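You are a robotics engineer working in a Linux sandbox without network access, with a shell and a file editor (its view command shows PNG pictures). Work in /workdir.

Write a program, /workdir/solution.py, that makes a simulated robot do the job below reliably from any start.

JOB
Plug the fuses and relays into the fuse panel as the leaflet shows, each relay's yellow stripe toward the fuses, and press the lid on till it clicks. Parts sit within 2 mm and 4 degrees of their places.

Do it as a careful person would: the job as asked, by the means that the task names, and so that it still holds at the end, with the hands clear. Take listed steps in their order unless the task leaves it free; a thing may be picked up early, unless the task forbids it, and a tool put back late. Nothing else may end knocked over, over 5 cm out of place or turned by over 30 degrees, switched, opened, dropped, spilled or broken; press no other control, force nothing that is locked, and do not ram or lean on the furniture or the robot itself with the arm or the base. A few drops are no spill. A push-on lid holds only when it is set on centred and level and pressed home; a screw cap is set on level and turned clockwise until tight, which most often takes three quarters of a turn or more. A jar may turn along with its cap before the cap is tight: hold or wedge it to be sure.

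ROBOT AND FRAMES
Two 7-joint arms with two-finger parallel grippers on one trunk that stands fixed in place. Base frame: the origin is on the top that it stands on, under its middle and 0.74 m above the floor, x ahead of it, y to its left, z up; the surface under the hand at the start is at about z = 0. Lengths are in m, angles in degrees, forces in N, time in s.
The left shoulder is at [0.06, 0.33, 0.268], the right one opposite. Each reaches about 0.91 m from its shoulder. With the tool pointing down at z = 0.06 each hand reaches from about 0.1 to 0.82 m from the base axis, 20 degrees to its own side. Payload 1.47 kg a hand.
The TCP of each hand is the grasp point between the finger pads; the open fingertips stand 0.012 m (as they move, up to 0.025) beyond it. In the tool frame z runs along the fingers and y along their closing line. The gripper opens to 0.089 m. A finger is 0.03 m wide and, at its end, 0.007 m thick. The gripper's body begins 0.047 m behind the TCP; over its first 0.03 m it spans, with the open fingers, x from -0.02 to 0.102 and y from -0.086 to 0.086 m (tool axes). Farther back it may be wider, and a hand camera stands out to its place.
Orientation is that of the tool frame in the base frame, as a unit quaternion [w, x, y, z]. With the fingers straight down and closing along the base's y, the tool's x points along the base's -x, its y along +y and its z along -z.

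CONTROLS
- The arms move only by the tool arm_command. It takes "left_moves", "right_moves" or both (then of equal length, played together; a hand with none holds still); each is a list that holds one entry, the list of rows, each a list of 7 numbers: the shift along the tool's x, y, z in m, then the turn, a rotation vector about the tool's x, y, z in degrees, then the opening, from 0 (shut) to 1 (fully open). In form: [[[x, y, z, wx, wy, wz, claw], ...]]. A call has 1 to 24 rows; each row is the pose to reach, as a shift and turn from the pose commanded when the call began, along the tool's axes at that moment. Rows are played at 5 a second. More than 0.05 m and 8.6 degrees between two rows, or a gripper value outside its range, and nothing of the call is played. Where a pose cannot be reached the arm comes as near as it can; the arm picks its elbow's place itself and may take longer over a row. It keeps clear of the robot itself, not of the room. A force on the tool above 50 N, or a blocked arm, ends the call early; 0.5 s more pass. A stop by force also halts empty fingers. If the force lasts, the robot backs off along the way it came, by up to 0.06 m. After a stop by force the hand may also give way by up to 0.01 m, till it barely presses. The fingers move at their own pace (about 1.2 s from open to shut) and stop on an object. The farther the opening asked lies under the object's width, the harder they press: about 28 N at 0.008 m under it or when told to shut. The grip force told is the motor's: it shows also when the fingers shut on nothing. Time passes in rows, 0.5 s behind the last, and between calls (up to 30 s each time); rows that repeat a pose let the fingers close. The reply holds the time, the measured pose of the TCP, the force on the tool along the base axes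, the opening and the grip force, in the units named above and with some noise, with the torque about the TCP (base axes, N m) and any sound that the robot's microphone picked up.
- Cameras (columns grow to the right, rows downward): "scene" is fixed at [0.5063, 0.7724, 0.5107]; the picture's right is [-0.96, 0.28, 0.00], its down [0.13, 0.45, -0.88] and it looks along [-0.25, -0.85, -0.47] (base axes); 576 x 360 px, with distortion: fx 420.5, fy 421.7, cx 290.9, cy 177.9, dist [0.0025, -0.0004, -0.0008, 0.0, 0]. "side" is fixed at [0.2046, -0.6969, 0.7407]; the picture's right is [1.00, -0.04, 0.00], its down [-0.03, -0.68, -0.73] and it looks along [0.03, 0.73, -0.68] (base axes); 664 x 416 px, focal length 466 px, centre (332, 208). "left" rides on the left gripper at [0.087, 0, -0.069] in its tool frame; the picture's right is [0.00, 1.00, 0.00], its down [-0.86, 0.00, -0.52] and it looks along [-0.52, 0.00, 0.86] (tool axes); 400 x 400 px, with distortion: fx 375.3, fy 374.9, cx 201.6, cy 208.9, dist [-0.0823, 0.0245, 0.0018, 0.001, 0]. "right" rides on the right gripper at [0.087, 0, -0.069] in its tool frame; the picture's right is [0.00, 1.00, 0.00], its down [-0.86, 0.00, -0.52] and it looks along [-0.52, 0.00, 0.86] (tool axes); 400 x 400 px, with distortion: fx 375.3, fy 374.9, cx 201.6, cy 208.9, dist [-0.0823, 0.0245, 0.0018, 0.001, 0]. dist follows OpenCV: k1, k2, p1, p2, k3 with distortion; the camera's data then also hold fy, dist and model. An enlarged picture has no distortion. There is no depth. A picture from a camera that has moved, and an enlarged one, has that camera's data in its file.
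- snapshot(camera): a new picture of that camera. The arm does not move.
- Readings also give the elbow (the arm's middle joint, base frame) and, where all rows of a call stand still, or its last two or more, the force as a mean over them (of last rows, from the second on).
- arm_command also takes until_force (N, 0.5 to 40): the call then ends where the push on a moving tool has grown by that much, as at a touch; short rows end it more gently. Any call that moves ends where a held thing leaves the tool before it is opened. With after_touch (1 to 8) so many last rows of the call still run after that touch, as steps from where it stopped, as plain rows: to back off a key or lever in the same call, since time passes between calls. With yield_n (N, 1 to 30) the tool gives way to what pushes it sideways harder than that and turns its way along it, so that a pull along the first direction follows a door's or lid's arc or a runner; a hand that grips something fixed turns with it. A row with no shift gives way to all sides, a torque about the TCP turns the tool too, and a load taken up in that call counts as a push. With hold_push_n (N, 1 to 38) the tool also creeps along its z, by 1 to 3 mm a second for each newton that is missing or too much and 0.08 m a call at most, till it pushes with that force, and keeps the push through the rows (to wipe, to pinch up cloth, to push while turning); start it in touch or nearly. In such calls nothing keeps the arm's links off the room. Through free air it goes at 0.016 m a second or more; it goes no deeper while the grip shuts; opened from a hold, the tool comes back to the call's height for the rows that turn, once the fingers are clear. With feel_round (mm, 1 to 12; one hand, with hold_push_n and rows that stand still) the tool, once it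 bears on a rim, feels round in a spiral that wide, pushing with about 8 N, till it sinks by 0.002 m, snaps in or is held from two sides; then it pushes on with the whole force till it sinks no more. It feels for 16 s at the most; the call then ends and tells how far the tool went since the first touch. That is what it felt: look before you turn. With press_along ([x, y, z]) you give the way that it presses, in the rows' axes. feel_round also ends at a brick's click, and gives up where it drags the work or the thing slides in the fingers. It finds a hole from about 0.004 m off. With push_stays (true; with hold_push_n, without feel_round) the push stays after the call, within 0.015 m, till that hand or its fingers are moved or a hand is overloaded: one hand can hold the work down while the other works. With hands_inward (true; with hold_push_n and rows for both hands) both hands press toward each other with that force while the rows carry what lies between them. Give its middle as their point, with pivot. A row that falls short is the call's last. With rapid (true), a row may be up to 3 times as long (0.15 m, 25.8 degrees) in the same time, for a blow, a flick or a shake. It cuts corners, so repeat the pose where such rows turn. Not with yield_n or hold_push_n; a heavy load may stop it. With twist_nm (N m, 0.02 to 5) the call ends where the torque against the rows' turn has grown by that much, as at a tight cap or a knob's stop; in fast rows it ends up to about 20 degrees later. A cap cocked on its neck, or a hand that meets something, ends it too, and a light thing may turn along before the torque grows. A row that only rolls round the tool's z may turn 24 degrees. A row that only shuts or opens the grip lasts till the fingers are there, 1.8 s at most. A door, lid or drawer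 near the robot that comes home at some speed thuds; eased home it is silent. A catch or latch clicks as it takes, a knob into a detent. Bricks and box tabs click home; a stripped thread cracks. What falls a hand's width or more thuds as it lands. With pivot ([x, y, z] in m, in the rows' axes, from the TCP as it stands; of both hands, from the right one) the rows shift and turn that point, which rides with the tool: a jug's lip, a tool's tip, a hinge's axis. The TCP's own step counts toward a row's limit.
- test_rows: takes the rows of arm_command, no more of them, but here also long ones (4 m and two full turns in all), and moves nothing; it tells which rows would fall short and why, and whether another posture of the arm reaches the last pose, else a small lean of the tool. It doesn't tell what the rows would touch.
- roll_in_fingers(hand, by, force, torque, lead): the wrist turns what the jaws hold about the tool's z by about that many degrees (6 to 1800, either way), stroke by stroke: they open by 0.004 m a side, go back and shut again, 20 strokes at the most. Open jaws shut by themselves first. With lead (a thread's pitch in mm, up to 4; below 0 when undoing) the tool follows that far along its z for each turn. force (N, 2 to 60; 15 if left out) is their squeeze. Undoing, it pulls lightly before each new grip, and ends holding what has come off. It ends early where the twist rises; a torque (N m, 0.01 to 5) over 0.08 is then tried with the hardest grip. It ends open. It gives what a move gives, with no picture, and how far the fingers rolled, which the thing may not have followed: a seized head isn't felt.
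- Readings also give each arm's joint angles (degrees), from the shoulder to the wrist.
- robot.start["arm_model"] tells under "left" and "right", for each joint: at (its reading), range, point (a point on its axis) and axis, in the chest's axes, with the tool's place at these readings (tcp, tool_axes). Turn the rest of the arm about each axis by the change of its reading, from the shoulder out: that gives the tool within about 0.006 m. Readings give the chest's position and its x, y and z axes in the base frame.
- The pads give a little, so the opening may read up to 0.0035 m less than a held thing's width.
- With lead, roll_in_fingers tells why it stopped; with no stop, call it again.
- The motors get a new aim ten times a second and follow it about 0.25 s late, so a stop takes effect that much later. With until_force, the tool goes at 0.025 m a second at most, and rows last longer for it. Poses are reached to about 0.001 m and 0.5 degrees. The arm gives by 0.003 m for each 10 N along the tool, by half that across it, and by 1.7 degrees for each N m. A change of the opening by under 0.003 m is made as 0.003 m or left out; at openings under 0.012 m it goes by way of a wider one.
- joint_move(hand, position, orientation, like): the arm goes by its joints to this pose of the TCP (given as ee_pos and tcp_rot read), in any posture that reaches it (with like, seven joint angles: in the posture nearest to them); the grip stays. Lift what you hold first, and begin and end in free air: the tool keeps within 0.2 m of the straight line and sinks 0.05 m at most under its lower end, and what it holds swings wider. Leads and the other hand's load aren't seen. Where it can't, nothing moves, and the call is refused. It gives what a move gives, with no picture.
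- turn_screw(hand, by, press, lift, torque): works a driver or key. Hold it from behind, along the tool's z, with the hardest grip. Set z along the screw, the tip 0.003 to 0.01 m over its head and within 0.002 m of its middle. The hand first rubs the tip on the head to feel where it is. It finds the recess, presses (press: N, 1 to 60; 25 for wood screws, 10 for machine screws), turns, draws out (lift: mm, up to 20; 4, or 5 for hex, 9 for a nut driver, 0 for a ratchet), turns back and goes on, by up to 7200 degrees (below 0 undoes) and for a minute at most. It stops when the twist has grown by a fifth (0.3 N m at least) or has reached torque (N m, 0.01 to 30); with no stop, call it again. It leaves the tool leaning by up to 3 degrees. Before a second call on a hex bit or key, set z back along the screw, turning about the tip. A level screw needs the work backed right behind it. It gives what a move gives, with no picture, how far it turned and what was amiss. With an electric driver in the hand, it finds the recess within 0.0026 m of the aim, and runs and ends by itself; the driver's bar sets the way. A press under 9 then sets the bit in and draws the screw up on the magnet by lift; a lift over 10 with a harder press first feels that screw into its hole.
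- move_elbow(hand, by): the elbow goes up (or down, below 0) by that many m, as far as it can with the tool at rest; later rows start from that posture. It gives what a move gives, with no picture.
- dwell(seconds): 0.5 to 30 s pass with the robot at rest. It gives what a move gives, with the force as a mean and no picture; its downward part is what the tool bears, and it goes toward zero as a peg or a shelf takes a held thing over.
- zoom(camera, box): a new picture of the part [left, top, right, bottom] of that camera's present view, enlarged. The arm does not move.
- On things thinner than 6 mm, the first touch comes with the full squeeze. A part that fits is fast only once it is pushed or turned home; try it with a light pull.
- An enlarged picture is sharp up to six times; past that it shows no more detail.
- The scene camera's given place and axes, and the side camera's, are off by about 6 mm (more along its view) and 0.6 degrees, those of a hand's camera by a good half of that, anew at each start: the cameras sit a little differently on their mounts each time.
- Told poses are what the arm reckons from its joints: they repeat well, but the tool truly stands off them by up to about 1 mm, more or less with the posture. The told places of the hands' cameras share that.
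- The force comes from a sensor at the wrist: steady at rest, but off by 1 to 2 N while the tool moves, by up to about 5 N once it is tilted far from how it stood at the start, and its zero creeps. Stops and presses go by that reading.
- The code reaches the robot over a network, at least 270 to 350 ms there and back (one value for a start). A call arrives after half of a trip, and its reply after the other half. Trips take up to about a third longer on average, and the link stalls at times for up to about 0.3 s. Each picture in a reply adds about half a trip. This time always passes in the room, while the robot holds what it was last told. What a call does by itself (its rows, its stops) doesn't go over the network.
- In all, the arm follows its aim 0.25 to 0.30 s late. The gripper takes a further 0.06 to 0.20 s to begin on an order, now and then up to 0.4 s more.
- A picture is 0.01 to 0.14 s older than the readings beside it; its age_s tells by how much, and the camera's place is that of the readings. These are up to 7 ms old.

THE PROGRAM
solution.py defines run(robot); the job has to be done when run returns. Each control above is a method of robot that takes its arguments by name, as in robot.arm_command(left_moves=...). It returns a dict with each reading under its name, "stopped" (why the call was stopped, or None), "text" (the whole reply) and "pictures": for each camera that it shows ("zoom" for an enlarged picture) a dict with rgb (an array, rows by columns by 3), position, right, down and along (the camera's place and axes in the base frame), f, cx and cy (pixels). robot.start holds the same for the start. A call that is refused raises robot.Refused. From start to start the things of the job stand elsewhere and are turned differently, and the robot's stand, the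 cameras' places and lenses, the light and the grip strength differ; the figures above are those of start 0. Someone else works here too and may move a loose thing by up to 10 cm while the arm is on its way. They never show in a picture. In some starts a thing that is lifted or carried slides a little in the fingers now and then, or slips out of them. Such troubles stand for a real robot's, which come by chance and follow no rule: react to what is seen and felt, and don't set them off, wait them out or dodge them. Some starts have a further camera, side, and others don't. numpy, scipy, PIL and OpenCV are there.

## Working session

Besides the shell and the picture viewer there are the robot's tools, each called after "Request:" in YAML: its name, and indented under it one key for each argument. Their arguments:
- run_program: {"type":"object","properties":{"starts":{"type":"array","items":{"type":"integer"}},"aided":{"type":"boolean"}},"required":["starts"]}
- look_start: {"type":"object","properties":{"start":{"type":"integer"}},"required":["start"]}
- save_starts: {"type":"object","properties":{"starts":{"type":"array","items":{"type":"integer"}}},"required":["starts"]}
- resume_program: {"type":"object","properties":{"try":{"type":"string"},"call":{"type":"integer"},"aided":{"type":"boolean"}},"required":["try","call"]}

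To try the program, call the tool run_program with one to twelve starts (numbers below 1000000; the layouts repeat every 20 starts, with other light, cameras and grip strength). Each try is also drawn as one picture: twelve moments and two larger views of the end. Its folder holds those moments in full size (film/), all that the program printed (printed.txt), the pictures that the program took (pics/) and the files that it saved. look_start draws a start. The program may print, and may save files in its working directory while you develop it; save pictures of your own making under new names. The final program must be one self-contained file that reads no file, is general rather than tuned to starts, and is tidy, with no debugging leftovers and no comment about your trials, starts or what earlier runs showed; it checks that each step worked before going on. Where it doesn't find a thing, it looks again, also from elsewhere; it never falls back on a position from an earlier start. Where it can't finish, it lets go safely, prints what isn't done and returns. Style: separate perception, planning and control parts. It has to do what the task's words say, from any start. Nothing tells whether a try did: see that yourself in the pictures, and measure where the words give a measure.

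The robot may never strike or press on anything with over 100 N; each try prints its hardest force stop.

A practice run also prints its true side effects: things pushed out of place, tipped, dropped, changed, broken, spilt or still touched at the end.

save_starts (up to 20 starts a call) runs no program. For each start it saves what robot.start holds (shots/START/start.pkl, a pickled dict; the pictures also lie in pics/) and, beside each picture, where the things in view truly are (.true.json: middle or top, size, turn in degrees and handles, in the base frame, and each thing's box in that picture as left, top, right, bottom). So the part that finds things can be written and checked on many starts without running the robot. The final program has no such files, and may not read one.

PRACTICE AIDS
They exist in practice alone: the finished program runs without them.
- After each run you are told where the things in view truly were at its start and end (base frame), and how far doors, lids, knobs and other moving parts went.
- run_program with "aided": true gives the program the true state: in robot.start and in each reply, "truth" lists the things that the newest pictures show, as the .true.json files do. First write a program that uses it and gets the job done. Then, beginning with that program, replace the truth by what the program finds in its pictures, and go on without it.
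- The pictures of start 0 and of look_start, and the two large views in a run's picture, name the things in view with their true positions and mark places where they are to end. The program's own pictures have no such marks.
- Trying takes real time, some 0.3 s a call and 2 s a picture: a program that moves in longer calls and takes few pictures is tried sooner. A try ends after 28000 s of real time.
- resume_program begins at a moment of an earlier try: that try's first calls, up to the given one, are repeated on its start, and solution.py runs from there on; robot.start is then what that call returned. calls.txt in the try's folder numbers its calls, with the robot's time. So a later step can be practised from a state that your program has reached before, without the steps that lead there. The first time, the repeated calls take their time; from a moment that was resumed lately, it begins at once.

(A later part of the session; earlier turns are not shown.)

```bash
cd /workdir && cat src/30_view.py src/32_panel.py src/34_fit.py
```

```text
# --------------------------------------------------------------------------------------------------
# Perception: cameras
# --------------------------------------------------------------------------------------------------


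class View:
    """One picture with the pose and the lens of its camera."""

    def __init__(self, picture, world=np.eye(4), mount=np.eye(4)):
        axes = np.array([picture["right"], picture["down"], picture["along"]]).T
        self.told = pose_of(Rotation.from_matrix(axes).as_matrix(), picture["position"])
        self.pose = world @ self.told @ mount
        self.rgb = picture["rgb"]
        self.focal = np.array([picture["f"], picture.get("fy", picture["f"])])
        self.centre = np.array([picture["cx"], picture["cy"]]) - 0.5
        self.distortion = np.array(picture.get("dist", np.zeros(5)), float)
        self.size = np.array(self.rgb.shape[1::-1])
        self.blockers = []

    @property
    def eye(self):
        return self.pose[:3, 3]

    def project(self, points):
        local = (np.asarray(points) - self.eye) @ self.pose[:3, :3]
        flat = np.clip(local[..., :2] / np.maximum(local[..., 2:], MM), -1.5, 1.5)
        if self.distortion.any():
            k1, k2, p1, p2, k3 = self.distortion
            x, y = flat[..., 0], flat[..., 1]
            r = x * x + y * y
            swell = 1 + r * (k1 + r * (k2 + r * k3))
            flat = np.stack([x * swell + 2 * p1 * x * y + p2 * (r + 2 * x * x),
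                             y * swell + 2 * p2 * x * y + p1 * (r + 2 * y * y)], -1)
        return flat * self.focal + self.centre

    def rays(self, pixels):
        lens = np.array([[self.focal[0], 0, self.centre[0]], [0, self.focal[1], self.centre[1]],
                         [0, 0, 1]])
        flat = cv2.undistortPoints(np.array(pixels, float).reshape(-1, 1, 2), lens, self.distortion)
        return np.c_[flat[:, 0], np.ones(len(flat))] @ self.pose[:3, :3].T

    def at_height(self, pixels, height):
        """Where the rays through the pixels meet a level plane."""
        rays = self.rays(pixels)
        return self.eye + rays * ((height - self.eye[2]) / rays[:, 2:])

    def pixels_per_metre(self, point):
        return self.focal[0] / ((point - self.eye) @ self.pose[:3, 2])

    def frames(self, points, border=2):
        pixels = self.project(points)
        return ((pixels > border) & (pixels < self.size - 1 - border)).all(-1)

    def shows(self, points):
        """Which points are in the picture and not behind anything known."""
        shown = self.frames(points)
        for blocker in self.blockers:
            shown &= ~blocker.hides(self.eye, points)
        return shown

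    def sample(self, points, image=None):
        """The picture's values at a two-dimensional array of points."""
        return read_pixels(self.rgb if image is None else image, self.project(points))

    def grey(self):
        return cv2.cvtColor(self.rgb, cv2.COLOR_RGB2GRAY).astype(np.float32)


def read_pixels(image, pixels):
    return cv2.remap(image, pixels.astype(np.float32), None, cv2.INTER_LINEAR,
                     borderMode=cv2.BORDER_REPLICATE)


def blur(image, sigma):
    return cv2.GaussianBlur(image, (0, 0), sigma)


def plane_grid(pose, reach_x, reach_y, pitch):
    """Points on the x-y plane of a pose, with its origin in the very middle."""
    nx, ny = round(reach_x / pitch), round(reach_y / pitch)
    return apply(pose, grid(np.arange(-nx, nx + 1) * pitch, np.arange(-ny, ny + 1) * pitch, [0])[:, :, 0])


def peak_of(scores):
    """The highest score and its offset from the middle of the array, finer than one cell."""
    index = np.array(np.unravel_index(scores.argmax(), scores.shape))
    offset = index - (np.array(scores.shape) - 1) / 2
    for axis, unit in enumerate(np.eye(2, dtype=int)):
        if 0 < index[axis] < scores.shape[axis] - 1:
            before, at, after = (scores[tuple(index + k * unit)] for k in (-1, 0, 1))
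            offset[axis] += (before - after) / (2 * (before - 2 * at + after) - 1e-9)
    return scores.max(), offset

# --------------------------------------------------------------------------------------------------
# Perception: the panel and the calibration of the hand cameras
# --------------------------------------------------------------------------------------------------


def draw_frames(points, slots, line):
    """How the white frames of the slots look at points of the panel's top."""
    drawing = np.zeros(points.shape[:2], np.float32)
    for slot in slots:
        off = (abs(points[..., :2] - slot[:2]) - slot[2:] / 2).max(-1)
        drawing += np.exp(-(off / line) ** 2)
    return drawing


def match_panel(view, guesses, reach):
    """The pose near one of the guesses at which the pattern of slots fits best, and how well."""
    grey = np.log(view.grey() + 10)
    pattern = draw_frames(plane_grid(np.eye(4), 0.040, 0.086, MM), SLOTS, 1.1 * MM)
    pattern -= blur(pattern, 3)
    best = (-1, None)
    for guess in guesses:
        top = view.sample(plane_grid(guess, 0.040 + reach, 0.086 + reach, MM), grey)
        lines = np.tanh((top - blur(top, 3)) / 0.15)
        score, offset = peak_of(cv2.matchTemplate(lines, pattern, cv2.TM_CCORR))
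        score /= abs(pattern).sum()
        if score > best[0]:
            best = (score, guess @ shift(np.r_[offset * MM, 0]))
    return best


def find_panel(view):
    """The panel's rough pose from a picture taken high above it, or None."""
    guesses = [upright(np.r_[view.eye[:2], PANEL_HEIGHT + depth * MM], yaw)
               for depth in range(-21, 22, 7) for yaw in range(-24, 25, 2)]
    score, panel = match_panel(view, guesses, 0.17)
    return placed(panel, np.r_[panel[:2, 3], PANEL_HEIGHT]) if score > 0.3 else None


def match_slots(view, panel, reach=2 * MM, pitch=0.2 * MM):
    """The slots that are seen near their expected places: their numbers and pixels."""
    grey = view.grey()
    numbers, pixels = [], []
    for number, slot in enumerate(SLOTS):
        place = panel @ shift(np.r_[slot[:2], 0])
        half = slot[2:] / 2 + 1.4 * MM
        if not view.shows(Box(np.r_[2 * half, 0], pose=place).corners()).all():
            continue
        pattern = draw_frames(plane_grid(np.eye(4), *half, pitch), [slot * [0, 0, 1, 1]], 0.6 * MM)
        patch = view.sample(plane_grid(place, *(half + reach), pitch), grey)
        score, offset = peak_of(cv2.matchTemplate(patch, pattern, cv2.TM_CCOEFF_NORMED))
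        if score > 0.5 and abs(offset * pitch).max() < reach - pitch:
            numbers.append(number)
            pixels.append(view.project(apply(place, np.r_[offset * pitch, 0])))
    return np.array(numbers, int), np.array(pixels)


def fit_mount(sightings, panel):
    """How a hand camera truly sits on its mount, and where its arm reckons the panel to be.

    A sighting is a view with the numbers and pixels of its slots. The misfit is in metres.
    """
    def unpack(x):
        return step_pose(x[:6]), panel @ upright(x[6:9], x[9])

    def misfit(x):
        mount, fitted = unpack(x)
        rows = []
        for view, numbers, pixels in sightings:
            view.pose = view.told @ mount
            slots = apply(fitted, SLOTS[numbers, :3] * [1, 1, 0])
            rows.append((view.project(slots) - pixels) / view.pixels_per_metre(fitted[:3, 3]))
        return np.concatenate(rows).ravel()

    scale = np.array([MM] * 3 + [0.2] * 3 + [MM] * 3 + [0.2])
    fit = least_squares(misfit, np.zeros(10), x_scale=scale, loss="soft_l1", f_scale=0.3 * MM)
    return (*unpack(fit.x), np.sqrt(np.mean(fit.fun ** 2)))


def calibrate(views, panel):
    """A camera's mount and the panel's pose from several close views of it, or None."""
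    sightings = []
    for view in views:
        guesses = [shift(depth * MM * view.pose[:3, 2]) @ panel @ turn(Z, yaw)
                   for depth in range(-24, 25, 4) for yaw in range(-3, 4)]
        sightings.append((view, *match_slots(view, match_panel(view, guesses, 0.025)[1])))
    for _ in range(2):
        sightings = [sighting for sighting in sightings if len(sighting[1]) > 0.6 * len(SLOTS)]
        if len(sightings) < 4:
            return None
        mount, panel, misfit = fit_mount(sightings, panel)
        for view in views:
            view.pose = view.told @ mount
        sightings = [(view, *match_slots(view, panel)) for view in views]
    return (mount, panel) if misfit < 0.5 * MM else None
# --------------------------------------------------------------------------------------------------
# Perception: fitting the edges of a known shape to pictures
# --------------------------------------------------------------------------------------------------

DIRECTIONS = 8
OPPONENT = np.array([[0.25, 0.25, 0.25], [0.7, -0.7, 0], [0.35, 0.35, -0.7]], np.float32)


def tones_of(view):
    """The picture in lightness and two hues, scaled so that hue counts for more than shadows."""
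    return np.log(view.rgb.astype(np.float32) + 20) @ OPPONENT.T


class EdgePicture:
    """A view prepared for finding edges near a place."""

    def __init__(self, view, place):
        self.view = view
        self.per_mm = view.pixels_per_metre(np.asarray(place)) * MM
        tones = blur(tones_of(view), max(0.7, 0.25 * self.per_mm))
        self.slopes = [slope * self.per_mm for slope in np.gradient(tones, axis=(1, 0))]
        self.faint = 0.03 + 1.5 * np.median(length(self.slopes[0], axis=-1))

    def clearness(self, slope):
        """From 0 for no edge to 1 for a clear one."""
        return slope ** 2 / (slope ** 2 + (2 * self.faint) ** 2)

    def evidence(self, reach):
        """For each direction, how clear the best edge within reach of each pixel is."""
        size = 2 * round(reach / MM * self.per_mm) + 1
        disc = cv2.getStructuringElement(cv2.MORPH_ELLIPSE, (size, size))
        across = [length(np.cos(a) * self.slopes[1] - np.sin(a) * self.slopes[0], axis=-1)
                  for a in np.arange(DIRECTIONS) * np.pi / DIRECTIONS]
        maps = [np.maximum(across[k] - 1.5 * across[k - DIRECTIONS // 2], 0) for k in range(DIRECTIONS)]
        return np.array([blur(cv2.dilate(self.clearness(m), disc), size / 4) for m in maps])

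    def profiles(self, points, tangents, normals, offsets):
        """How steeply the picture changes across edges, at offsets from each of their points."""
        lines = points[:, None] + offsets[:, None] * normals[:, None]
        pixels = self.view.project(lines)
        along = self.view.project(points + MM * tangents) - self.view.project(points)
        along /= length(along, axis=1, keepdims=True) + 1e-9
        du, dv = (read_pixels(slope, pixels) for slope in self.slopes)
        cos, sin = along[:, 0, None, None], along[:, 1, None, None]
        return np.maximum(length(cos * dv - sin * du, axis=-1)
                          - 1.5 * length(cos * du + sin * dv, axis=-1), 0)


class Outline:
    """The edges of some boxes as rows of points. Of a thin box only the silhouette counts."""

    def __init__(self, boxes, spacing=2 * MM):
        self.boxes = boxes
        rows = []
        for box in boxes:
            axes = box.pose[:3, :3].T
            for k, one, other in itertools.product(range(3), (-1, 1), (-1, 1)):
                i, j = (k + 1) % 3, (k + 2) % 3
                count = min(int(2 * box.half[k] / spacing), 30)
                for along in (np.arange(count) + 0.5 - count / 2) / (count + 0.5) * 2 * box.half[k]:
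                    point = (box.pose[:3, 3] + along * axes[k] + one * box.half[i] * axes[i]
                             + other * box.half[j] * axes[j])
                    rows.append([*point, *axes[k], *one * axes[i], *other * axes[j],
                                 0.3 * (box.half.min() > MM)])
        rows = np.array(rows)
        self.points, self.tangents, self.crease_weight = rows[:, :3], rows[:, 3:6], rows[:, 12]
        self.faces = rows[:, 6:12].reshape(-1, 2, 3)

    def turned_to(self, view, pose):
        """The edge points that face a camera: places, tangents, normals in the picture, weights."""
        eye = apply(inverse(pose), view.eye)
        sight = eye - self.points
        facing = np.einsum("nkd,nd->nk", self.faces, sight) > 0
        weights = np.where(facing.all(1), self.crease_weight, facing.any(1))
        keep = np.flatnonzero(weights)
        for box in self.boxes:
            keep = keep[~box.hides(eye, self.points[keep])]
        normals = np.cross(self.tangents[keep], sight[keep]) / length(sight[keep], axis=1)[:, None]
        foreshortening = length(normals, axis=1) + 1e-9
        rotation = pose[:3, :3].T
        return (apply(pose, self.points[keep]), self.tangents[keep] @ rotation,
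                normals @ rotation / foreshortening[:, None], weights[keep] * foreshortening)

    def seen(self, view, pose):
        """The same, without what lies out of the picture or behind other things."""
        edges = self.turned_to(view, pose)
        shown = view.shows(edges[0])
        return [column[shown] for column in edges]


def search(outline, pictures, poses, offsets, count):
    """The best few of the given poses, each moved by the offset that suits it best."""
    evidence = [picture.evidence(1.2 * MM) for picture in pictures]
    found = []
    for pose in poses:
        scores = np.zeros(len(offsets))
        for picture, maps in zip(pictures, evidence):
            view = picture.view
            points, tangents, _, weights = outline.turned_to(view, pose)
            pixels = view.project(points)
            along = view.project(points + MM * tangents) - pixels
            bins = np.round(np.arctan2(along[:, 1], along[:, 0]) / np.pi * DIRECTIONS).astype(int)
            middle = points.mean(0)
            moved = pixels + (view.project(middle + offsets) - view.project(middle))[:, None]
            moved = np.clip(moved + 0.5, 0, view.size - 1).astype(int)
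            scores += maps[bins % DIRECTIONS, moved[..., 1], moved[..., 0]] @ weights / weights.sum()
        found.append((scores.max(), shift(offsets[scores.argmax()]) @ pose))
    return [pose for _, pose in sorted(found, key=lambda entry: -entry[0])[:count]]


def refine(outline, pictures, pose, slack, windows=(2, 1.5, 1.2, 0.9, 0.7, 0.5, 0.5)):
    """Draw a pose onto the edges in the pictures.

    The slack tells how far it may plausibly move along and about its own axes.
    """
    start = pose
    for window in windows:
        offsets = np.linspace(-2.5, 2.5, 31) * window * MM
        stiffness = np.diag(1 / np.square(slack))
        pull = stiffness @ -step_between(start, pose)
        for picture in pictures:
            points, tangents, normals, weights = outline.seen(picture.view, pose)
            if not len(points):
                continue
            slopes = picture.profiles(points, tangents, normals, offsets)
            nearness = np.exp(-0.5 * (offsets / (window * MM)) ** 2)
            votes = (slopes * nearness ** 0.5) ** 4 + 1e-12
            gaps = votes @ offsets / votes.sum(1)
            weights = weights * picture.clearness((slopes * nearness).max(1)) / (0.8 * MM) ** 2
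            weights /= 1 + (gaps / (window * MM)) ** 2
            ways = normals @ pose[:3, :3]
            rows = np.c_[ways, np.radians(np.cross(apply(inverse(pose), points), ways))]
            stiffness += rows.T @ (rows * weights[:, None])
            pull += rows.T @ (weights * gaps)
        pose = pose @ step_pose(np.linalg.solve(stiffness, pull))
    return pose


def agreement(outline, picture, pose):
    """The share of the outline that the picture bears out, and the share of it that is in view."""
    points, tangents, normals, weights = outline.seen(picture.view, pose)
    if not len(points):
        return 0.0, 0.0
    slopes = picture.profiles(points, tangents, normals, np.linspace(-0.4, 0.4, 5) * MM)
    whole = outline.turned_to(picture.view, pose)[3].sum()
    return picture.clearness(slopes.max(1)) @ weights / weights.sum(), weights.sum() / whole
```

```bash
cd /workdir && cat src/36_parts.py src/37_fixtures.py
```

```text
# --------------------------------------------------------------------------------------------------
# Perception: the loose parts
# --------------------------------------------------------------------------------------------------


@dataclass
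class Patch:
    """An evenly coloured, roughly oblong area of a picture."""
    strength: float
    pixel: np.ndarray
    sides: np.ndarray
    heading: np.ndarray


def find_patches(view, height, short, long):
    """Patches that stand out from the table and whose sides lie in two ranges, strongest first."""
    scale = view.pixels_per_metre(view.at_height([view.centre], height)[0])
    tones = blur(tones_of(view), 0.8)
    slope = length(np.concatenate(np.gradient(tones, axis=(0, 1)), -1), axis=-1)
    table = np.median(tones.reshape(-1, 3), axis=0)
    patches = []
    for level in np.geomspace(0.2, 0.015, 12):
        _, labels, stats, middles = cv2.connectedComponentsWithStats(
            (slope < level).astype(np.uint8), connectivity=4)
        areas = stats[:, 4] / scale ** 2
        for label in np.flatnonzero((areas > 110 * MM ** 2) & (areas < short[1] * long[1])):
            left, top, width, tall, _ = stats[label]
            window = np.s_[top:top + tall, left:left + width]
            inside = labels[window] == label
            corners = cv2.boxPoints(cv2.minAreaRect(np.argwhere(inside.T)))
            edges = sorted(np.diff(corners[:3], axis=0), key=length)
            sides = (length(edges, axis=1) + 1) / scale
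            fullness = areas[label] / sides.prod()
            if fullness > 0.62 and short[0] < sides[0] < short[1] and long[0] < sides[1] < long[1]:
                contrast = length((np.median(tones[window][inside], axis=0) - table) * [0.4, 1, 1])
                patches.append(Patch(min(contrast, 0.4) * level ** 0.5 * fullness, middles[label],
                                     sides, edges[1]))
    kept = []
    for patch in sorted(patches, key=lambda patch: -patch.strength):
        if all(length(patch.pixel - other.pixel) > 0.016 * scale for other in kept):
            kept.append(patch)
    return kept


OUTLINES = {kind: Outline(kind.boxes) for kind in (FUSE, RELAY)}
LOOSE = np.array([5 * MM] * 3 + [8] * 3)


def rate_part(kind, pictures, pose):
    """How well the pictures bear a part out; what is hidden counts a little against it."""
    rates, shares = np.array([agreement(OUTLINES[kind], picture, pose) for picture in pictures]).T
    return rates @ shares / max(shares.sum(), 0.7)


def fit_part(views, place, kinds, reach=0.016):
    """The part that rests near a place, in any way: how well it fits, its kind and its pose."""
    pictures = [EdgePicture(view, place) for view in views]
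    offsets = level_offsets(reach, 2 * MM, (0, 4 * MM))
    slack = LOOSE if len(views) > 1 else LOOSE * [1, 1, 1, 0.5, 0.5, 0.5]
    fits = []
    for kind in kinds:
        poses = [kind.resting(rest, place, yaw) for rest, span in kind.rests for yaw in range(0, span, 10)]
        for rough in search(OUTLINES[kind], pictures, poses, offsets, 4):
            for roll in range(0, 360 if kind is RELAY else 1, 90):
                pose = refine(OUTLINES[kind], pictures, rough @ turn(Z, roll), slack)
                fits.append((rate_part(kind, pictures, pose), kind, pose))
    return max(fits, key=lambda fit: fit[0])


def face_points(pose, reach_x, reach_y):
    return plane_grid(pose, reach_x, reach_y, MM).reshape(-1, 3)


def colour_at(view, points, percentile=50):
    return np.percentile(view.sample(points[None])[0], percentile, axis=0)


def sample_colour(view, kind, pose):
    """The colour of a part's upper face and the brightness of the table round it, or None."""
    body = kind.body.moved(pose)
    axis = abs(pose[2, :3]).argmax()
    local = grid(*[[np.sign(pose[2, k]) * half] if k == axis else np.linspace(-1, 1, 9) * (half - 2 * MM)
                   for k, half in enumerate(body.half)])
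    face = apply(body.pose, local.reshape(-1, 3))
    ring = level_offsets(0.039, 3 * MM) + body.pose[:3, 3] * [1, 1, 0]
    ring = ring[view.shows(ring) & (body.distance(ring) > 8 * MM) & ~body.hides(view.eye, ring)]
    if view.shows(face).mean() < 0.9 or len(ring) < 30:
        return None
    return colour_at(view, face), colour_at(view, ring, 65)[1]


def find_stripe(view, pose):
    """A relay's pose, turned about its pins so that the stripe is on its -x side, or None."""
    turned = [pose @ turn(Z, roll) for roll in range(0, 360, 90)]
    yellow = []
    for guess in turned:
        points = face_points(guess @ shift((-0.0098, 0, -RELAY.size[2])), MM, 0.004)
        red, green, blue = colour_at(view, points) + 20
        yellow.append(np.log(min(red, green) / blue))
    second, first = np.sort(yellow)[-2:]
    return turned[np.argmax(yellow)] if first - second > 0.15 else None
# --------------------------------------------------------------------------------------------------
# Perception: the trays, the lid and the leaflet
# --------------------------------------------------------------------------------------------------

TRAY_OUTLINE = Outline([TRAY], 4 * MM)
HANDLE_OUTLINE = Outline([LID_HANDLE])
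LID_OUTLINE = Outline([LID_HANDLE, Box((*PANEL_SIZE, 0.0002), (0, 0, 0.044))])
STANDING = np.array([5 * MM, 5 * MM, 0.5 * MM, 0.2, 0.2, 5])


def level_offsets(reach, pitch, heights=(0,)):
    steps = np.arange(-reach, reach + pitch / 2, pitch)
    return grid(steps, steps, heights).reshape(-1, 3)


def fit_tray(view, guess):
    pictures = [EdgePicture(view, guess[:3, 3])]
    rough = search(TRAY_OUTLINE, pictures, [guess], level_offsets(0.02, 2 * MM), 1)[0]
    return refine(TRAY_OUTLINE, pictures, rough, STANDING)


def guess_lids(view):
    """Rough poses of the lid for all patches that are shaped like its handle."""
    height = LID_HANDLE.corners()[:, 2].max()
    guesses = []
    for patch in find_patches(view, height, (0.005, 0.019), (0.044, 0.064)):
        middle, end = view.at_height([patch.pixel, patch.pixel + patch.heading / 2], height)
        yaw = np.degrees(np.arctan2(*(end - middle)[1::-1]))
        guesses.append(upright(middle * [1, 1, 0], yaw % 180 - 90))
    return guesses


def fit_lid(views, guess, slack=STANDING):
    """The lid's pose near a guess, and how well its handle and its top are borne out."""
    pictures = [EdgePicture(view, apply(guess, 0.05 * Z)) for view in views]
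    turned = [guess @ turn(Z, yaw) for yaw in range(-6, 7)]
    fits = [refine(LID_OUTLINE, pictures, rough, slack)
            for rough in search(LID_OUTLINE, pictures, turned, level_offsets(8 * MM, MM), 3)]
    scores = [np.mean([agreement(LID_OUTLINE, picture, fit)[0] for picture in pictures]) for fit in fits]
    return fits[np.argmax(scores)], max(scores)


def find_leaflet(view):
    """The leaflet's pose, found by the white margin along its lower edge and sides, or None."""
    white = blur(np.log(view.rgb.min(-1).astype(np.float32) + 20), 1)
    half = LEAFLET_SIZE[1] / 2
    rim = np.array([(0, y, 0, -1, 0, 0) for y in np.linspace(-half + 0.01, half - 0.01, 24)]
                   + [(x, side * half, 0, 0, side, 0) for x in np.linspace(0.01, 0.12, 8) for side in (-1, 1)])
    best = upright((0.52, 0, 0.002), 0)
    for reach_x, reach_y, reach_yaw, pitch in ((0.15, 0.3, 21, 0.008), (0.012, 0.012, 3, 0.002)):
        offsets = grid(np.arange(-reach_x, reach_x, pitch), np.arange(-reach_y, reach_y, pitch), [0])
        offsets = offsets.reshape(-1, 1, 3)
        found = []
        for yaw in np.arange(-reach_yaw, reach_yaw + 0.1, pitch * 250):
            foot = best @ turn(Z, yaw)
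            inner, outer = (apply(foot @ LEAFLET_SLANT, rim[:, :3] + way * (pitch / 2 + 2 * MM) * rim[:, 3:])
                            + offsets for way in (-1, 1))
            steps = np.clip(view.sample(inner, white) - view.sample(outer, white), -0.6, 0.6)
            scores = (steps * view.frames(outer)).mean(1)
            found.append((scores.max(), shift(offsets[scores.argmax(), 0]) @ foot))
        score, best = max(found, key=lambda entry: entry[0])
    return best @ LEAFLET_SLANT if score > 0.25 else None


def find_plan(view, place, reach, pitch):
    """The drawing of the panel from above on the leaflet: its pose and its scale, or None."""
    points = plane_grid(place, *reach, pitch)
    grey = view.sample(points, view.grey())
    size = round(0.06 / pitch)
    paper = cv2.morphologyEx(grey, cv2.MORPH_CLOSE, np.ones((size, size)))
    dark = ((grey < 0.75 * paper) & view.frames(points)).astype(np.uint8)
    contours = cv2.findContours(dark, cv2.RETR_LIST, cv2.CHAIN_APPROX_SIMPLE)[0]
    for contour in contours:
        if cv2.contourArea(contour) < (0.03 / pitch) ** 2:
            cv2.fillPoly(dark, [contour], 1)
    size = round(0.008 / pitch) * 2 + 1
    dark = cv2.morphologyEx(dark, cv2.MORPH_OPEN, np.ones((size, size)))
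    found = []
    for contour in cv2.findContours(dark, cv2.RETR_EXTERNAL, cv2.CHAIN_APPROX_SIMPLE)[0]:
        corner, sides = np.reshape(cv2.boundingRect(contour), (2, 2))[:, ::-1]
        scales = sides * pitch / PANEL_SIZE
        fullness = cv2.contourArea(contour) / np.prod(sides - 1)
        if fullness > 0.92 and scales.min() > 0.3 and abs(scales[0] / scales[1] - 1) < 0.1:
            middle = (corner + (sides - 1) / 2 - (np.array(grey.shape) - 1) / 2) * pitch
            found.append((fullness, place @ shift(np.r_[middle, 0]), np.r_[scales, 1]))
    return max(found, key=lambda entry: entry[0])[1:] if found else None


def read_plan(view, plan, scales):
    """The colour that the plan shows in each socket, or None if its swatches are not even."""
    colours = {}
    for name, place in SOCKETS.items():
        reach = (0.008, 0.0015) if name[0] == "F" else (0.005, 0.008)
        swatch = plane_grid(shift(place + 0.003 * X * (name[0] == "R")), *reach, 0.5 * MM)
        values = view.sample(apply(plan, swatch * scales)).reshape(-1, 3)
        colours[name] = np.median(values, axis=0)
        if np.percentile(abs(values - colours[name]).max(1), 70) > 25:
            return None
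    return colours
```

```bash
cd /workdir && cat src/40_scene.py src/50_kinematics.py src/52_assign.py src/70_arm.py dev/load.py dev/collect.py
```

```text
# --------------------------------------------------------------------------------------------------
# Perception: what is known of the scene
# --------------------------------------------------------------------------------------------------


@dataclass(eq=False)
class Part:
    kind: Kind
    pose: np.ndarray
    samples: list = field(default_factory=list)
    inspected: bool = False

    @property
    def middle(self):
        return apply(self.pose, self.kind.body.pose[:3, 3])

    def boxes(self):
        return [box.moved(self.pose) for box in self.kind.boxes]

    def corners(self):
        return apply(self.pose, self.kind.corners)

    def note_colour(self, view):
        sample = sample_colour(view, self.kind, self.pose)
        if sample is not None:
            self.samples.append(sample)


@dataclass
class Scene:
    panel: np.ndarray = None
    lid: np.ndarray = None
    leaflet: np.ndarray = None
    trays: list = field(default_factory=list)
    plan: dict = field(default_factory=dict)
    loose: list = field(default_factory=list)
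    seated: dict = field(default_factory=dict)

    def socket(self, name):
        """The pose of a part that is pressed home."""
        return self.panel @ shift(SOCKETS[name]) @ PINS_DOWN

    def supports(self):
        """All that a part could come to lie on."""
        boxes = [TRAY.moved(tray) for tray in self.trays]
        boxes += [part.kind.body.moved(part.pose) for part in self.seated.values()]
        if self.panel is not None:
            boxes += [box.moved(self.panel) for box in PANEL_BOXES]
        if self.lid is not None:
            boxes += [LID_SHELL.moved(self.lid), LID_HANDLE.moved(self.lid)]
        return boxes

    def tall_things(self):
        return ROBOT_BODY + ([] if self.leaflet is None else [LEAFLET_STAND.moved(self.leaflet)])

    def fixtures(self):
        return self.supports() + self.tall_things()

    def obstacles(self, but=None):
        return self.fixtures() + [box for part in self.loose if part is not but for box in part.boxes()]

    def missing(self, kind):
        """How many parts of a kind are neither seated nor known to lie about."""
        known = [*self.loose, *self.seated.values()]
        return sum(name[0] == kind.letter for name in SOCKETS) - sum(part.kind is kind for part in known)

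    def ground_at(self, view, pixel):
        """The place under a part that shows at a pixel: on the table or on top of something."""
        for box in sorted(self.supports(), key=lambda box: -box.corners()[:, 2].max()):
            top = box.corners()[:, 2].max()
            place = view.at_height([pixel], top + 0.012)[0] - 0.012 * Z
            if top > 0.01 and box.distance(place - MM * Z) < 0:
                return place
        return view.at_height([pixel], 0.015)[0] * [1, 1, 0]

# --------------------------------------------------------------------------------------------------
# Planning: postures
# --------------------------------------------------------------------------------------------------


class Kinematics:
    """An arm's joint chain, used to choose postures with the elbow up and no joint at its end."""

    def __init__(self, start, side):
        model = start["arm_model"][side]
        chest = pose_of(np.array(start["chest axes"]).T, start["chest position"])
        self.zero = np.array(model["at"])
        self.low, self.high = np.array(model["range"]).T
        self.points = apply(chest, model["point"])
        self.axes = np.array(model["axis"]) @ chest[:3, :3].T
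        self.axes /= length(self.axes, axis=1, keepdims=True)
        tool = Rotation.from_matrix(np.array(model["tool_axes"]).T).as_matrix()
        self.tool = chest @ pose_of(tool, model["tcp"])
        self.shoulder = self.points[0]

    def forward(self, joints):
        """The tool's pose, and a point and the direction of each joint's axis."""
        turns = Rotation.from_rotvec(self.axes * np.radians(joints - self.zero)[:, None])
        pose, points, axes = np.eye(4), np.empty((7, 3)), np.empty((7, 3))
        for k, rotation in enumerate(turns.as_matrix()):
            points[k], axes[k] = apply(pose, self.points[k]), pose[:3, :3] @ self.axes[k]
            pose = pose @ pose_of(rotation, self.points[k] - rotation @ self.points[k])
        return pose @ self.tool, points, axes

    def converge(self, target, joints, swivel):
        liked = np.array([0, 0, swivel, 0, 0, 0, 0])
        weight = np.array([0, 0, 0.3, 0, 0.09, 0, 0])
        for count in range(40):
            tool, points, axes = self.forward(joints)
            twist = Rotation.from_matrix(target[:3, :3] @ tool[:3, :3].T).as_rotvec()
            error = np.r_[target[:3, 3] - tool[:3, 3], 0.3 * twist]
            jacobian = np.vstack([np.cross(axes, tool[:3, 3] - points).T, 0.3 * axes.T])
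            undo = jacobian.T @ inverse(jacobian @ jacobian.T + 1e-4 * np.eye(6))
            change = undo @ error
            if count < 32:
                change += (np.eye(7) - undo @ jacobian) @ (weight * np.radians(liked - joints))
            joints = joints + np.degrees(change) / max(1, abs(change).max() / 0.4)
        joints[6] = (joints[6] + 180) % 360 - 180
        return joints if length(error) < MM else None

    def solve(self, target):
        """Joint angles that reach the pose, or None."""
        wrist = apply(target, -0.25 * Z) - self.shoulder
        bearing = np.degrees(np.arctan2(wrist[1], wrist[0]))
        roll = 180 + self.axes[0, 2] * (bearing - yaw_of(target @ TOOL_DOWN))
        seed = np.array([self.axes[0, 2] * bearing, 0, 0, 110, 0, 80, roll])
        for swivel in (0, 40, -40):
            joints = self.converge(target, seed, swivel)
            if joints is None:
                break
            if np.minimum(joints - self.low, self.high - joints).min() > 4 and abs(joints[4]) < 100:
                return joints
        return None
# --------------------------------------------------------------------------------------------------
# Planning: which part goes into which socket
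# --------------------------------------------------------------------------------------------------


def colour_traits(rgb, light):
    """Hue (as a direction), saturation, and the logarithms of chroma and lightness."""
    red, green, blue = rgb
    hue = np.array([red - (green + blue) / 2, 0.866 * (green - blue)])
    chroma = np.ptp(rgb)
    return np.r_[hue / (length(hue) + 1e-6), chroma / (max(rgb) + 1),
                 np.log([chroma + 12, max(rgb) + 5]) - 0.6 * np.log(light + 5)]


def colour_costs(swatches, parts):
    """How unlike each swatch and each part are. Both sets are judged against their own mean."""
    wanted = np.array([colour_traits(rgb, 0) for rgb in swatches])
    seen = np.array([np.median([colour_traits(*sample) for sample in part.samples], axis=0) for part in parts])
    for traits in (wanted, seen):
        traits[:, 3:] -= traits[:, 3:].mean(0)
    apart = (wanted[:, None] - seen) ** 2
    vivid = np.clip(wanted[:, 2:3] / 0.5, 0, 1) ** 4
    hue = 12 * np.log1p(apart[..., :2].sum(-1) * vivid / 0.8 ** 2)
    return hue + apart[..., 2:] @ (1 / np.square([0.25, 0.45, 0.3]))


def choose_part(scene, socket):
    """The loose part for a socket, its closest rival, and by how much it is the better choice."""
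    names = [name for name in SOCKETS if name[0] == socket[0]]
    parts = [part for part in [*scene.loose, *scene.seated.values()] if part.kind.letter == socket[0]]
    costs = colour_costs([scene.plan[name] for name in names], parts)
    rows = [k for k, name in enumerate(names) if name not in scene.seated]
    costs = costs[rows][:, :len(rows)]
    row = rows.index(names.index(socket))
    totals = []
    for column in range(len(rows)):
        rest = np.delete(np.delete(costs, row, 0), column, 1)
        totals.append(costs[row, column] + rest[linear_sum_assignment(rest)].sum())
    order = np.argsort(totals)
    if len(order) == 1:
        return parts[0], None, np.inf
    return parts[order[0]], parts[order[1]], totals[order[1]] - totals[order[0]]

# --------------------------------------------------------------------------------------------------
# Control: one arm
# --------------------------------------------------------------------------------------------------

MAX_ROWS = 24


class Trouble(Exception):
    """A step did not work out."""


class Arm:
    """One arm with its gripper and camera. Its poses are in the frame that both arms share."""

    def __init__(self, robot, side):
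        self.robot, self.side = robot, side
        self.sign = 1 if side == "left" else -1
        self.kinematics = Kinematics(robot.start, side)
        self.world = np.eye(4)
        self.mount = np.eye(4)
        self.note(robot.start)
        self.claw = 1.0
        self.picture = robot.start["pictures"][side]
        self.camera = inverse(self.told) @ View(self.picture).told

    def note(self, reply):
        self.told = pose_of(
            Rotation.from_quat(np.roll(reply[f"{self.side}_tcp_rot"], -1)).as_matrix(),
            reply[f"{self.side}_ee_pos"])
        self.force = np.array(reply[f"{self.side}_wrist_force"])
        self.opening = reply[f"{self.side}_opening"]
        self.joints = np.array(reply[f"{self.side}_joint angles"])
        self.stopped = reply["stopped"]
        self.heard = " ".join(line for line in reply["text"].splitlines() if "heard" in line)

    @property
    def tcp(self):
        return self.world @ self.told

    def posture_for(self, target):
        return self.kinematics.solve(inverse(self.world) @ target)

    def rows(self, step, stride=0.04):
        count = int(max(1, np.ceil(length(step[:3]) / stride), np.ceil(length(step[3:]) / 8)))
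        return [[*map(float, step * k / count), self.claw] for k in range(1, count + 1)]

    def play(self, rows, **options):
        self.note(self.robot.arm_command(**{f"{self.side}_moves": [rows]}, **options))

    def move(self, target, stride=0.04, **options):
        """Go in a straight line. Tells whether the arm went without being stopped."""
        rows = self.rows(step_between(self.tcp, target), stride)
        while len(rows) > MAX_ROWS:
            self.play(rows[:MAX_ROWS], **options)
            if self.stopped:
                return False
            left = len(rows) - MAX_ROWS
            rows = self.rows(step_between(self.tcp, target), stride)
            if len(rows) > left + 2:
                return False
        self.play(rows, **options)
        return not self.stopped

    def is_at(self, target, reach, angle):
        distance, turned = gap_between(self.tcp, target)
        return distance < reach and turned < angle

    def settle(self, target):
        """Go in a straight line through free air and take out what error remains."""
        for _ in range(3):
            if not self.move(target) or self.is_at(target, 0.35 * MM, 0.25):
                break
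        if not self.is_at(target, 1.5 * MM, 1):
            raise Trouble(f"the {self.side} arm fell short of its aim")

    def swing(self, target):
        """Go by the joints. Tells whether the arm arrived."""
        told, like = inverse(self.world) @ target, self.posture_for(target)
        if like is None:
            return False
        orientation = np.roll(Rotation.from_matrix(told[:3, :3]).as_quat(), 1)
        try:
            self.note(self.robot.joint_move(hand=self.side, position=told[:3, 3].tolist(),
                                            orientation=orientation.tolist(), like=like.tolist()))
        except self.robot.Refused:
            return False
        return self.is_at(target, 5 * MM, 3)

    def grip(self, width):
        self.claw = float(np.clip(width / FULL_OPENING, 0, 1))
        self.play(self.rows(np.zeros(6)))

    def tool_for_camera(self, camera):
        return camera @ inverse(self.camera @ self.mount)

    def look(self, points=None):
        """A picture from the hand's camera, enlarged to the given points."""
        if points is None:
            picture = self.robot.snapshot(camera=self.side)["pictures"][self.side]
        else:
            whole = View(self.picture)
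            whole.pose = self.tcp @ self.camera @ self.mount
            pixels = whole.project(points)
            side = int(np.clip(np.ptp(pixels, axis=0).max(), whole.size[0] / 6, whole.size[0]))
            corner = (pixels.min(0) + pixels.max(0) - side) / 2
            left, top = np.clip(corner, 0, whole.size - side).astype(int).tolist()
            reply = self.robot.zoom(camera=self.side, box=[left, top, left + side, top + side])
            picture = reply["pictures"]["zoom"]
        return View(picture, self.world, self.mount)

import sys,json,glob,pickle,time,os
from PIL import Image
sys.path.insert(0,'/workdir/tmp')
from mont import mont
for _f in sorted(glob.glob('/workdir/src/[1-8]*.py')): exec(compile(open(_f).read(),_f,'exec'))
np.set_printoptions(precision=3,suppress=True,linewidth=170)
def loadpic(f):
    j=json.load(open(f.replace('.png','.json'))); j['rgb']=np.array(Image.open(f).convert('RGB')); return j
def truth(layout):
    T={}
    for f in glob.glob(f'/workdir/shots/{layout%20}/pics/*.true.json'):
        for t in json.load(open(f))['things']: T[(t['name'],tuple(t['centre']))]=t
    return list(T.values())
def asview(l,mount=None):
    v=View.__new__(View); v.rgb=l['rgb']; v.told=l['told']; v.pose=l['pose'].copy(); v.focal=l['focal']; v.centre=l['centre']; v.distortion=l['distortion']; v.size=np.array(v.rgb.shape[1::-1]); v.blockers=[]
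    return v
def log(run): return pickle.load(open(f'/workdir/runs/{run}/log.pkl','rb'))
def show(L,cols=6,size=300,out='/workdir/tmp/a.png'):
    ims=[]
    for l in L:
        im,tag=(l['rgb'],l['tag']+' '+l['side']) if isinstance(l,dict) else l
        f=size/max(im.shape[:2]); im=cv2.resize(im,None,fx=f,fy=f,interpolation=cv2.INTER_AREA); cv2.putText(im,tag,(3,12),0,0.45,(255,0,255),1); ims.append(im)
    mont(ims,cols,out)
RUNS=sorted(os.path.basename(d) for d in glob.glob('/workdir/runs/01[01]_start*'))
def fixed(run):
    """log with mounts recomputed"""
    f=f'/workdir/tmp/fix_{run}.pkl'
    if os.path.exists(f): return pickle.load(open(f,'rb'))
    L=log(run); p=find_panel(asview(L[0])); fit={}
    for side in('left','right'): fit[side]=calibrate([asview(l) for l in L if l['tag']=='cal' and l['side']==side],p)
    panel=upright(np.r_[(fit['left'][1][:2,3]+fit['right'][1][:2,3])/2,PANEL_HEIGHT],(yaw_of(fit['left'][1])+yaw_of(fit['right'][1]))/2)
    L=[l for l in L if l['tag']!='fit']
    for l in L:
        m,q=fit[l['side']]; w=shift(panel[:3,3]-q[:3,3]); l['pose']=w@l['told']@m; l['tcp']=w@l['tcp']
    pickle.dump((L,panel),open(f,'wb')); return L,panel
def draw(v,outline,pose,col=(255,0,255),im=None):
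    im=v.rgb.copy() if im is None else im
    for p in v.project(outline.seen(v,pose)[0]): cv2.circle(im,(int(round(p[0]*8)),int(round(p[1]*8))),10,col,-1,cv2.LINE_AA,3)
    return im
def groups(L):
    G={}
    for l in L:
        if l['tag'] in('part','near'): G.setdefault(tuple(l['truth']['centre']),[]).append(l)
    return list(G.values())
import pickle
LOG=[]; WHY=[]
def keep(tag,arm,v,**kw):
    LOG.append(dict(tag=tag,side=arm.side,rgb=v.rgb,told=v.told,pose=v.pose.copy(),focal=v.focal,centre=v.centre,distortion=v.distortion,tcp=arm.tcp,opening=arm.opening,**kw)); return v
def park(a):
    if not a.swing(shift([0.28,a.sign*0.45,0.34])@TOOL_DOWN): print('park failed',a.side)
def cam(a,*args):
    ok=a.swing(a.tool_for_camera(looking_at(*args)))
    if not ok: T=a.tool_for_camera(looking_at(*args)); print('no way',a.side,np.round(args[0],2),args[1:],a.posture_for(T),a.joints,gap_between(a.tcp,T),a.stopped,WHY[-1:])
    return ok
def run(robot):
    jm=robot.joint_move
    def spy(**k):
        try: o=jm(**k); WHY.append([l[:200] for l in o['text'].splitlines() if not l.startswith(('time','left','right','chest'))]); return o
        except robot.Refused as e: WHY.append(str(e)); raise
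    robot.joint_move=spy
    arms=[Arm(robot,s) for s in('left','right')]
    T={}
    for t in robot.start['truth']: T[(t['name'],tuple(t['centre']))]=t
    T=list(T.values())
    for a in arms: park(a)
    panel=None; fits=[]
    for a in arms:
        if panel is None:
            cam(a,[0.3,0,0],0.46,0,0); v=keep('over',a,a.look())
            panel=find_panel(v)
        S=[]; c=panel[:3,3]
        for d,h,sl in((0.22,0,0),(0.2,0,31),(0.22,90,31),(0.22,180,31),(0.22,-90,31),(0.38,-90*a.sign,55),(0.25,0,50)):
            if not cam(a,c,d,h,sl): continue
            v=keep('cal',a,a.look(Box([0.085,0.18,0],pose=panel).corners()))
            S.append(v)
        a.mount,p=calibrate(S,panel); e=0
        print(a.side,np.round(p[:3,3]*1000,1),round(yaw_of(p),2),np.round(step_between(np.eye(4),a.mount)*[1e3,1e3,1e3,1,1,1],2))
        LOG.append(dict(tag='fit',side=a.side,mount=a.mount,panel=p))
        for x,y in((0.44,0.1),(0.44,0.36),(0.18,0.42),(0.18,0.1)):
            cam(a,[x,y*a.sign,0],0.46,0,0); keep('survey',a,a.look())
        for t in T:
            c=np.array(t['centre'])
            if t['name']=='fuse leaflet' and a.side=='right':
                cam(a,[c[0],c[1],0.12],0.5,0,45); keep('leaflet',a,a.look()); keep('leafz',a,a.look(Box([0.1,0.16,0.14],c+[-0.04,-0.11,-0.06]).corners()))
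            if c[1]*a.sign<0 or (c[1]==0 and a.sign<0): continue
            if t['name'] in('maxi fuse','plug-in relay'):
                for dy in(-0.1,0.1):
                    cam(a,[np.clip(c[0],0.17,0.45),np.clip(c[1],-0.38,0.38)+dy,0],0.42,0,0); keep('part',a,a.look(Box([0.08,0.08,0],c).corners()),truth=t)
                if min(np.hypot(c[0]-0.06,abs(c[1])-0.33),np.hypot(c[0],c[1]))>0.2 and c[0]<0.45:
                    if a.swing(upright([c[0],c[1],0.2],t['yaw']+180)@TOOL_DOWN):
                        a.claw=0.042/0.089; a.move(shift(-0.1*Z)@a.tcp); keep('near',a,a.look(Box([0.07,0.07,0],c).corners()),truth=t)
                        a.claw=1.; a.move(shift(0.1*Z)@a.tcp)
                    else: print('near unreachable',c,t['yaw'])
            if t['name']=='fuse panel lid':
                for dy in(-0.1,0.1):
                    cam(a,[c[0]-0.03,c[1]+dy,0],0.42,0,0); keep('lid',a,a.look(Box([0.15,0.24,0],c).corners()),truth=t)
        for dy in(-0.1,0.1):
            c=apply(p,[0,a.sign*0.205,-0.015]); cam(a,[c[0],c[1]+dy,0],0.42,0,0); keep('tray',a,a.look(Box([0.15,0.2,0],c).corners()))
        park(a)
    pickle.dump(LOG,open('log.pkl','wb'))
```

```bash
cd /workdir && cat dev/util.py dev/e5.py dev/e6.py; cat tmp/t13.py; ls runs tmp | head -80
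```

```text
np.set_printoptions(precision=4,suppress=True,linewidth=150)
def jm(A,K,p,R,seed=None):
    pref=np.array([0,0,0,100,0,80,0.]); W=np.array([0,0,1,0,.3,0,0])
    seed=np.array([40,0,0,110,0,80,-140.]) if seed is None else seed
    q,e=K.ik(np.array(p),R,seed,pref,W)
    o=A.r.joint_move(hand=A.side,position=[float(v) for v in p],orientation=R_quat(R),like=[float(v) for v in q])
    A.read(o); A.p=np.array(p,float); A.R=R
    if 0: print('jm',A.side,np.round(q),np.round(A.q),A.mp-A.p,o['stopped'])
def campose(target,R,dist):
    return np.array(target)-R@CAM_A*dist-R@CAM_P
LOG=[]
def shot(robot,A,tag,box=None,cam=None):
    cam=cam or A.side
    o=robot.snapshot(camera=cam) if box is None else robot.zoom(camera=cam,box=[int(b) for b in box])
    pic=list(o['pictures'].values())[0]
    LOG.append((tag,cam,pic,{k:v for k,v in o.items() if k not in('pictures','text')}))
    pickle.dump(LOG,open('log.pkl','wb'))
    return pic
def far(robot,tag,cam,P,half=40):
    uv=View(robot.start['pictures'][cam]).project(np.array(P)); shot(robot,None,tag,[uv[0]-half,uv[1]-half,uv[0]+half,uv[1]+half],cam)
KNOWN=('time_s','left','right','chest')
def st(A,tag=''):
    o=A.o
    print(tag,A.side,o['time_s'],'err',np.round((A.mp-A.p)*1000,1),'z',A.mp[2],'F',A.F,'T',o[A.side+'_torque'],'open',A.open,o[A.side+'_finger_force'],[l[:150] for l in o['text'].split('\n') if not l.startswith(KNOWN)])
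def grip(A,w):
    o=A.go(A.p,claw=min(1,w/0.089)); return o
def frame(x,z): x=np.array(x,float); z=np.array(z,float); return np.c_[x,np.cross(z,x),z]
def fetch(robot,A,B,K,c,yaw,kind):
    sg=1 if A.side=='left' else -1
    jm(B,K[B.side],[0.3,-sg*0.25,0.25],DOWN)
    c=np.array([*c,0]); d=rot([0,0,1],yaw)@[1,0,0]
    mid,tz,zc,w=(0.00445,0.0256,0.0045,0.009) if kind=='f' else (0.0065,0.030,0.014,0.028)
    cA=-0.006 if kind=='f' else -0.004
    R=frame(d,[0,0,-1]); p=c+d*(mid-cA)+[0,0,tz]
    jm(A,K[A.side],p+[0,0,0.15],R); grip(A,0.042)
    A.go(p+[0,0,0.012]); A.go(p,until_force=4)
    grip(A,0); st(A,'grip'); shot(robot,A,'grip')
    A.go(A.p+[0,0,0.15])
    H=np.array([0.27,0,0.18]); s=np.sqrt(.5)
    RA=frame([0,sg*s,-s],[0,-sg*s,-s]); oA=np.array([cA,0,tz-zc])
    jm(A,K[A.side],H-RA@oA,RA); shot(robot,A,'A')
    zb=cA+0.0165+0.025
    RB=frame([-1,0,0],RA[:,0]); pB=H-RB[:,2]*zb
    jm(B,K[B.side],pB-RB[:,2]*0.06,RB); grip(B,w+0.014)
    B.go(pB-RB[:,2]*0.025); shot(robot,B,'B1')
    B.go(pB,until_force=5)
    grip(B,0); st(B,'both')
    grip(A,0.045); A.go(A.p-RA[:,2]*0.07); shot(robot,A,'A3'); shot(robot,B,'B3')
    A.go(A.p+[0,sg*0.15,0.05])
    return zb
def probe(robot,B,sock,R,zb):
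    for dx,dy,yaw in ((0,0,0),(1,0,0),(2,0,0),(3,0,0),(-1,0,0),(-2,0,0),(0,1,0),(0,2,0),(0,-1,0),(0,-2,0),(1,0,3),(1,0,6)):
        p=sock+[dx/1e3,dy/1e3,zb+0.0127+0.002]
        B.go(p,rot([0,0,1],yaw)@R); B.go(p-[0,0,0.016],until_force=8,step=0.002)
        print(dx,dy,yaw,'left',round((B.mp[2]-sock[2]-zb)*1000,1),np.round((B.mp-sock)[:2]*1000,1),B.F)
        B.go(np.r_[B.p[:2],p[2]])
def home(robot,B,sock,R,zb):
    p=sock+[0.001,0,zb+0.0127+0.002]
    B.go(p,R); B.go(p-[0,0,0.016],until_force=6,step=0.002)
    for f in (10,15,20,25,30,35):
        B.go(B.p,hold=7,hold_push_n=f,yield_n=2); B.p=B.mp.copy(); st(B,'left %.1f f %d'%((B.mp[2]-sock[2]-zb)*1000,f))
    shot(robot,B,'I1',[130,140,270,280])
    B.go(B.p+[0,0,0.002]); st(B,'pull');B.go(B.p+[0,0,0.002]); st(B,'pull')
    B.go(B.p-[0,0,0.003]); grip(B,B.open+0.008); B.go(B.p+[0,0,0.1]); shot(robot,B,'done')
def run(robot):
    L=Arm(robot,'left'); Rr=Arm(robot,'right'); K={s:Kin(robot.start,s) for s in('left','right')}
    zb=fetch(robot,L,Rr,K,[0.362,0.309],-51,'f')
    sock=np.array([0.3093,-0.0497,0.0372])+[-0.0243,0.0775-3*0.031,0]
    Rr.go(sock+[0,0,0.1],DOWN); probe(robot,Rr,sock,DOWN,zb); home(robot,Rr,sock,DOWN,zb)
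    jm(Rr,K['right'],[0.3,-0.25,0.25],DOWN)
    zb=fetch(robot,Rr,L,K,[0.457,-0.324],-85,'r')
    Rp=rot([0,0,1],0.5); sock=np.array([0.3106,-0.0506,0.0372])+Rp@[0.0237,0.06975-3*0.0465,0]
    L.go(sock+[0,0,0.12],Rp@DOWN); shot(robot,L,'top');  probe(robot,L,sock,Rp@DOWN,zb); home(robot,L,sock,Rp@DOWN,zb)
def run(robot):
    L=Arm(robot,'left'); B=Arm(robot,'right'); K={s:Kin(robot.start,s) for s in('left','right')}
    jm(L,K['left'],[0.3,0.3,0.25],DOWN)
    c=np.array([0.428,-0.055,0.061]); R=rot([0,0,1],88)@DOWN
    for yaw,tilt in ():
        Rv=rot([0,0,1],yaw)@rot([0,1,0],tilt)@DOWN
        jm(B,K['right'],campose(c,Rv,0.27),Rv); shot(robot,B,'lid'); shot(robot,B,'lidz',[140,148,264,272])
    jm(B,K['right'],c+[0,0,0.12],R); grip(B,0.03); B.go(c+[0,0,0.03]); shot(robot,B,'pre')
    B.go(c+[0,0,0.0],until_force=3); st(B,'touch'); B.go(B.mp+[0,0,0.001]); z0=B.p[2]
    grip(B,0); st(B,'grip'); shot(robot,B,'grip')
    B.go(B.p+[0,0,0.08],hold=3); st(B,'lift'); shot(robot,B,'lift')
    R=rot([0,0,1],90)@DOWN; t=np.array([0.309,-0.0497,0])
    B.go(t+[0,0,z0+0.06],R)
    Rv=rot([0,0,1],90)@rot([0,1,0],-30)@DOWN
    for dx,dy,yaw in ((0,0,0),(1,0,0),(2,0,0),(3,0,0),(-2,0,0),(0,2,0),(0,3,0),(0,-2,0),(0,0,1.5),(0,0,0)):
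        p=t+[dx/1e3,dy/1e3,z0+0.041]
        B.go(p,rot([0,0,1],yaw)@R); B.go(p-[0,0,0.02],until_force=5,step=0.002)
        print(dx,dy,yaw,'h',round((B.mp[2]-z0)*1000,1),np.round((B.mp-t)[:2]*1000,1),B.F)
        if (dx,dy,yaw)==(0,0,0): far(robot,'rest','scene',[0.31,0.03,0.04]); shot(robot,B,'rest')
        B.go(np.r_[B.p[:2],p[2]])
    B.go(p-[0,0,0.02],until_force=5,step=0.002)
    for f in (10,15,20,25,30,35,38):
        B.go(B.p,hold=7,hold_push_n=f); B.p=B.mp.copy(); st(B,'h %.1f f %d'%((B.mp[2]-z0)*1000,f))
    far(robot,'home','scene',[0.31,0.03,0.04]); shot(robot,B,'home')
    for k in range(4): B.go(B.p+[0,0,0.004]); st(B,'pull')
    grip(B,0.03); B.go(B.p+[0,0,0.1]); jm(B,K['right'],[0.3,-0.25,0.2],DOWN)
    for yaw,tilt in ((180,-15),(130,-15),(110,10)):
        Rv=rot([0,0,1],yaw)@rot([0,1,0],tilt)@DOWN
        jm(B,K['right'],campose([0,0,0.08],Rv,0.33),Rv); shot(robot,B,'pole')
    jm(B,K['right'],[0.3,-0.1,0.15],DOWN); 
    Rv=rot([0,0,1],-90)@rot([0,1,0],-59)@DOWN
    jm(L,K['left'],campose([0.28,-0.1,0.23],Rv,0.33),Rv); shot(robot,L,'hand')
    grip(B,0.042); jm(B,K['right'],[0.3,-0.1,0.15],rot([0,0,1],90)@DOWN); shot(robot,L,'hand');  shot(robot,L,'hand',[130,60,270,200])
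exec(open('dev/load.py').read())
D=pickle.load(open('tmp/parts.pkl','rb')); PL=pickle.load(open('tmp/plans.pkl','rb'))
ims=[];AG=[]
for r in RUNS:
    L,p=fixed(r); sc=Scene(panel=p,trays=[p@shift(TRAY_OFFSET*[1,s,1]) for s in(1,-1)],plan=PL[r])
    S=[asview(l) for l in L if l['tag']=='survey']
    for v,l in zip(S,[l for l in L if l['tag']=='survey']): v.blockers=sc.fixtures()+[b.moved(l['tcp']) for b in finger_boxes(l['opening'])]
    EP=[EdgePicture(v,v.eye*[1,1,0]) for v in S]
    for d in D[r]:
        part=Part(FUSE if d['kind']=='F' else RELAY,d['pose']); part.img=d['img']; sc.loose.append(part)
        for v,e in zip(S,EP):
            if v.shows(part.corners()).mean()>0.5:
                f=refine(OUTLINES[part.kind],[e],part.pose,[2*MM]*3+[1]*3,(2,2,1.5,1)); a=rate_part(part.kind,[e],f); AG.append(a)
                if a>0.45: part.note_colour(v)
    out=[]
    for n in SOCKETS:
        a,b,m=choose_part(sc,n); out.append('%.0f(%d)'%(m,len(a.samples))); ims.append((a.img[80:320,80:320].copy(),r[-2:]))
    print(r[-2:],*out)
print(np.percentile(AG,[1,5,10,25,50,90]))
show(ims,20,80)
runs:
002_start1
003_start0
004_start0
004_start1
004_start2
004_start3
004_start4
004_start5
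004_start6
004_start7
004_start8
004_start9
005_start0
006_start0
007_start0
008_start0
009_start0
010_start20
010_start23
011_start21
011_start22
011_start24
011_start25
011_start28
011_start29
011_start32
011_start34
011_start35
011_start39

tmp:
a.png
b.png
fix_010_start20.pkl
fix_010_start23.pkl
fix_011_start21.pkl
fix_011_start22.pkl
fix_011_start24.pkl
fix_011_start25.pkl
fix_011_start28.pkl
fix_011_start29.pkl
fix_011_start32.pkl
fix_011_start34.pkl
fix_011_start35.pkl
fix_011_start39.pkl
m.py
meas.py
ml.py
mont.py
obs.pkl
parts.pkl
plans.pkl
t.py
t10.py
t11.py
t12.py
t13.py
t2.py
t3.py
t4.py
t5.py
t6.py
t7.py
t8.py
t9.py
top.py
```

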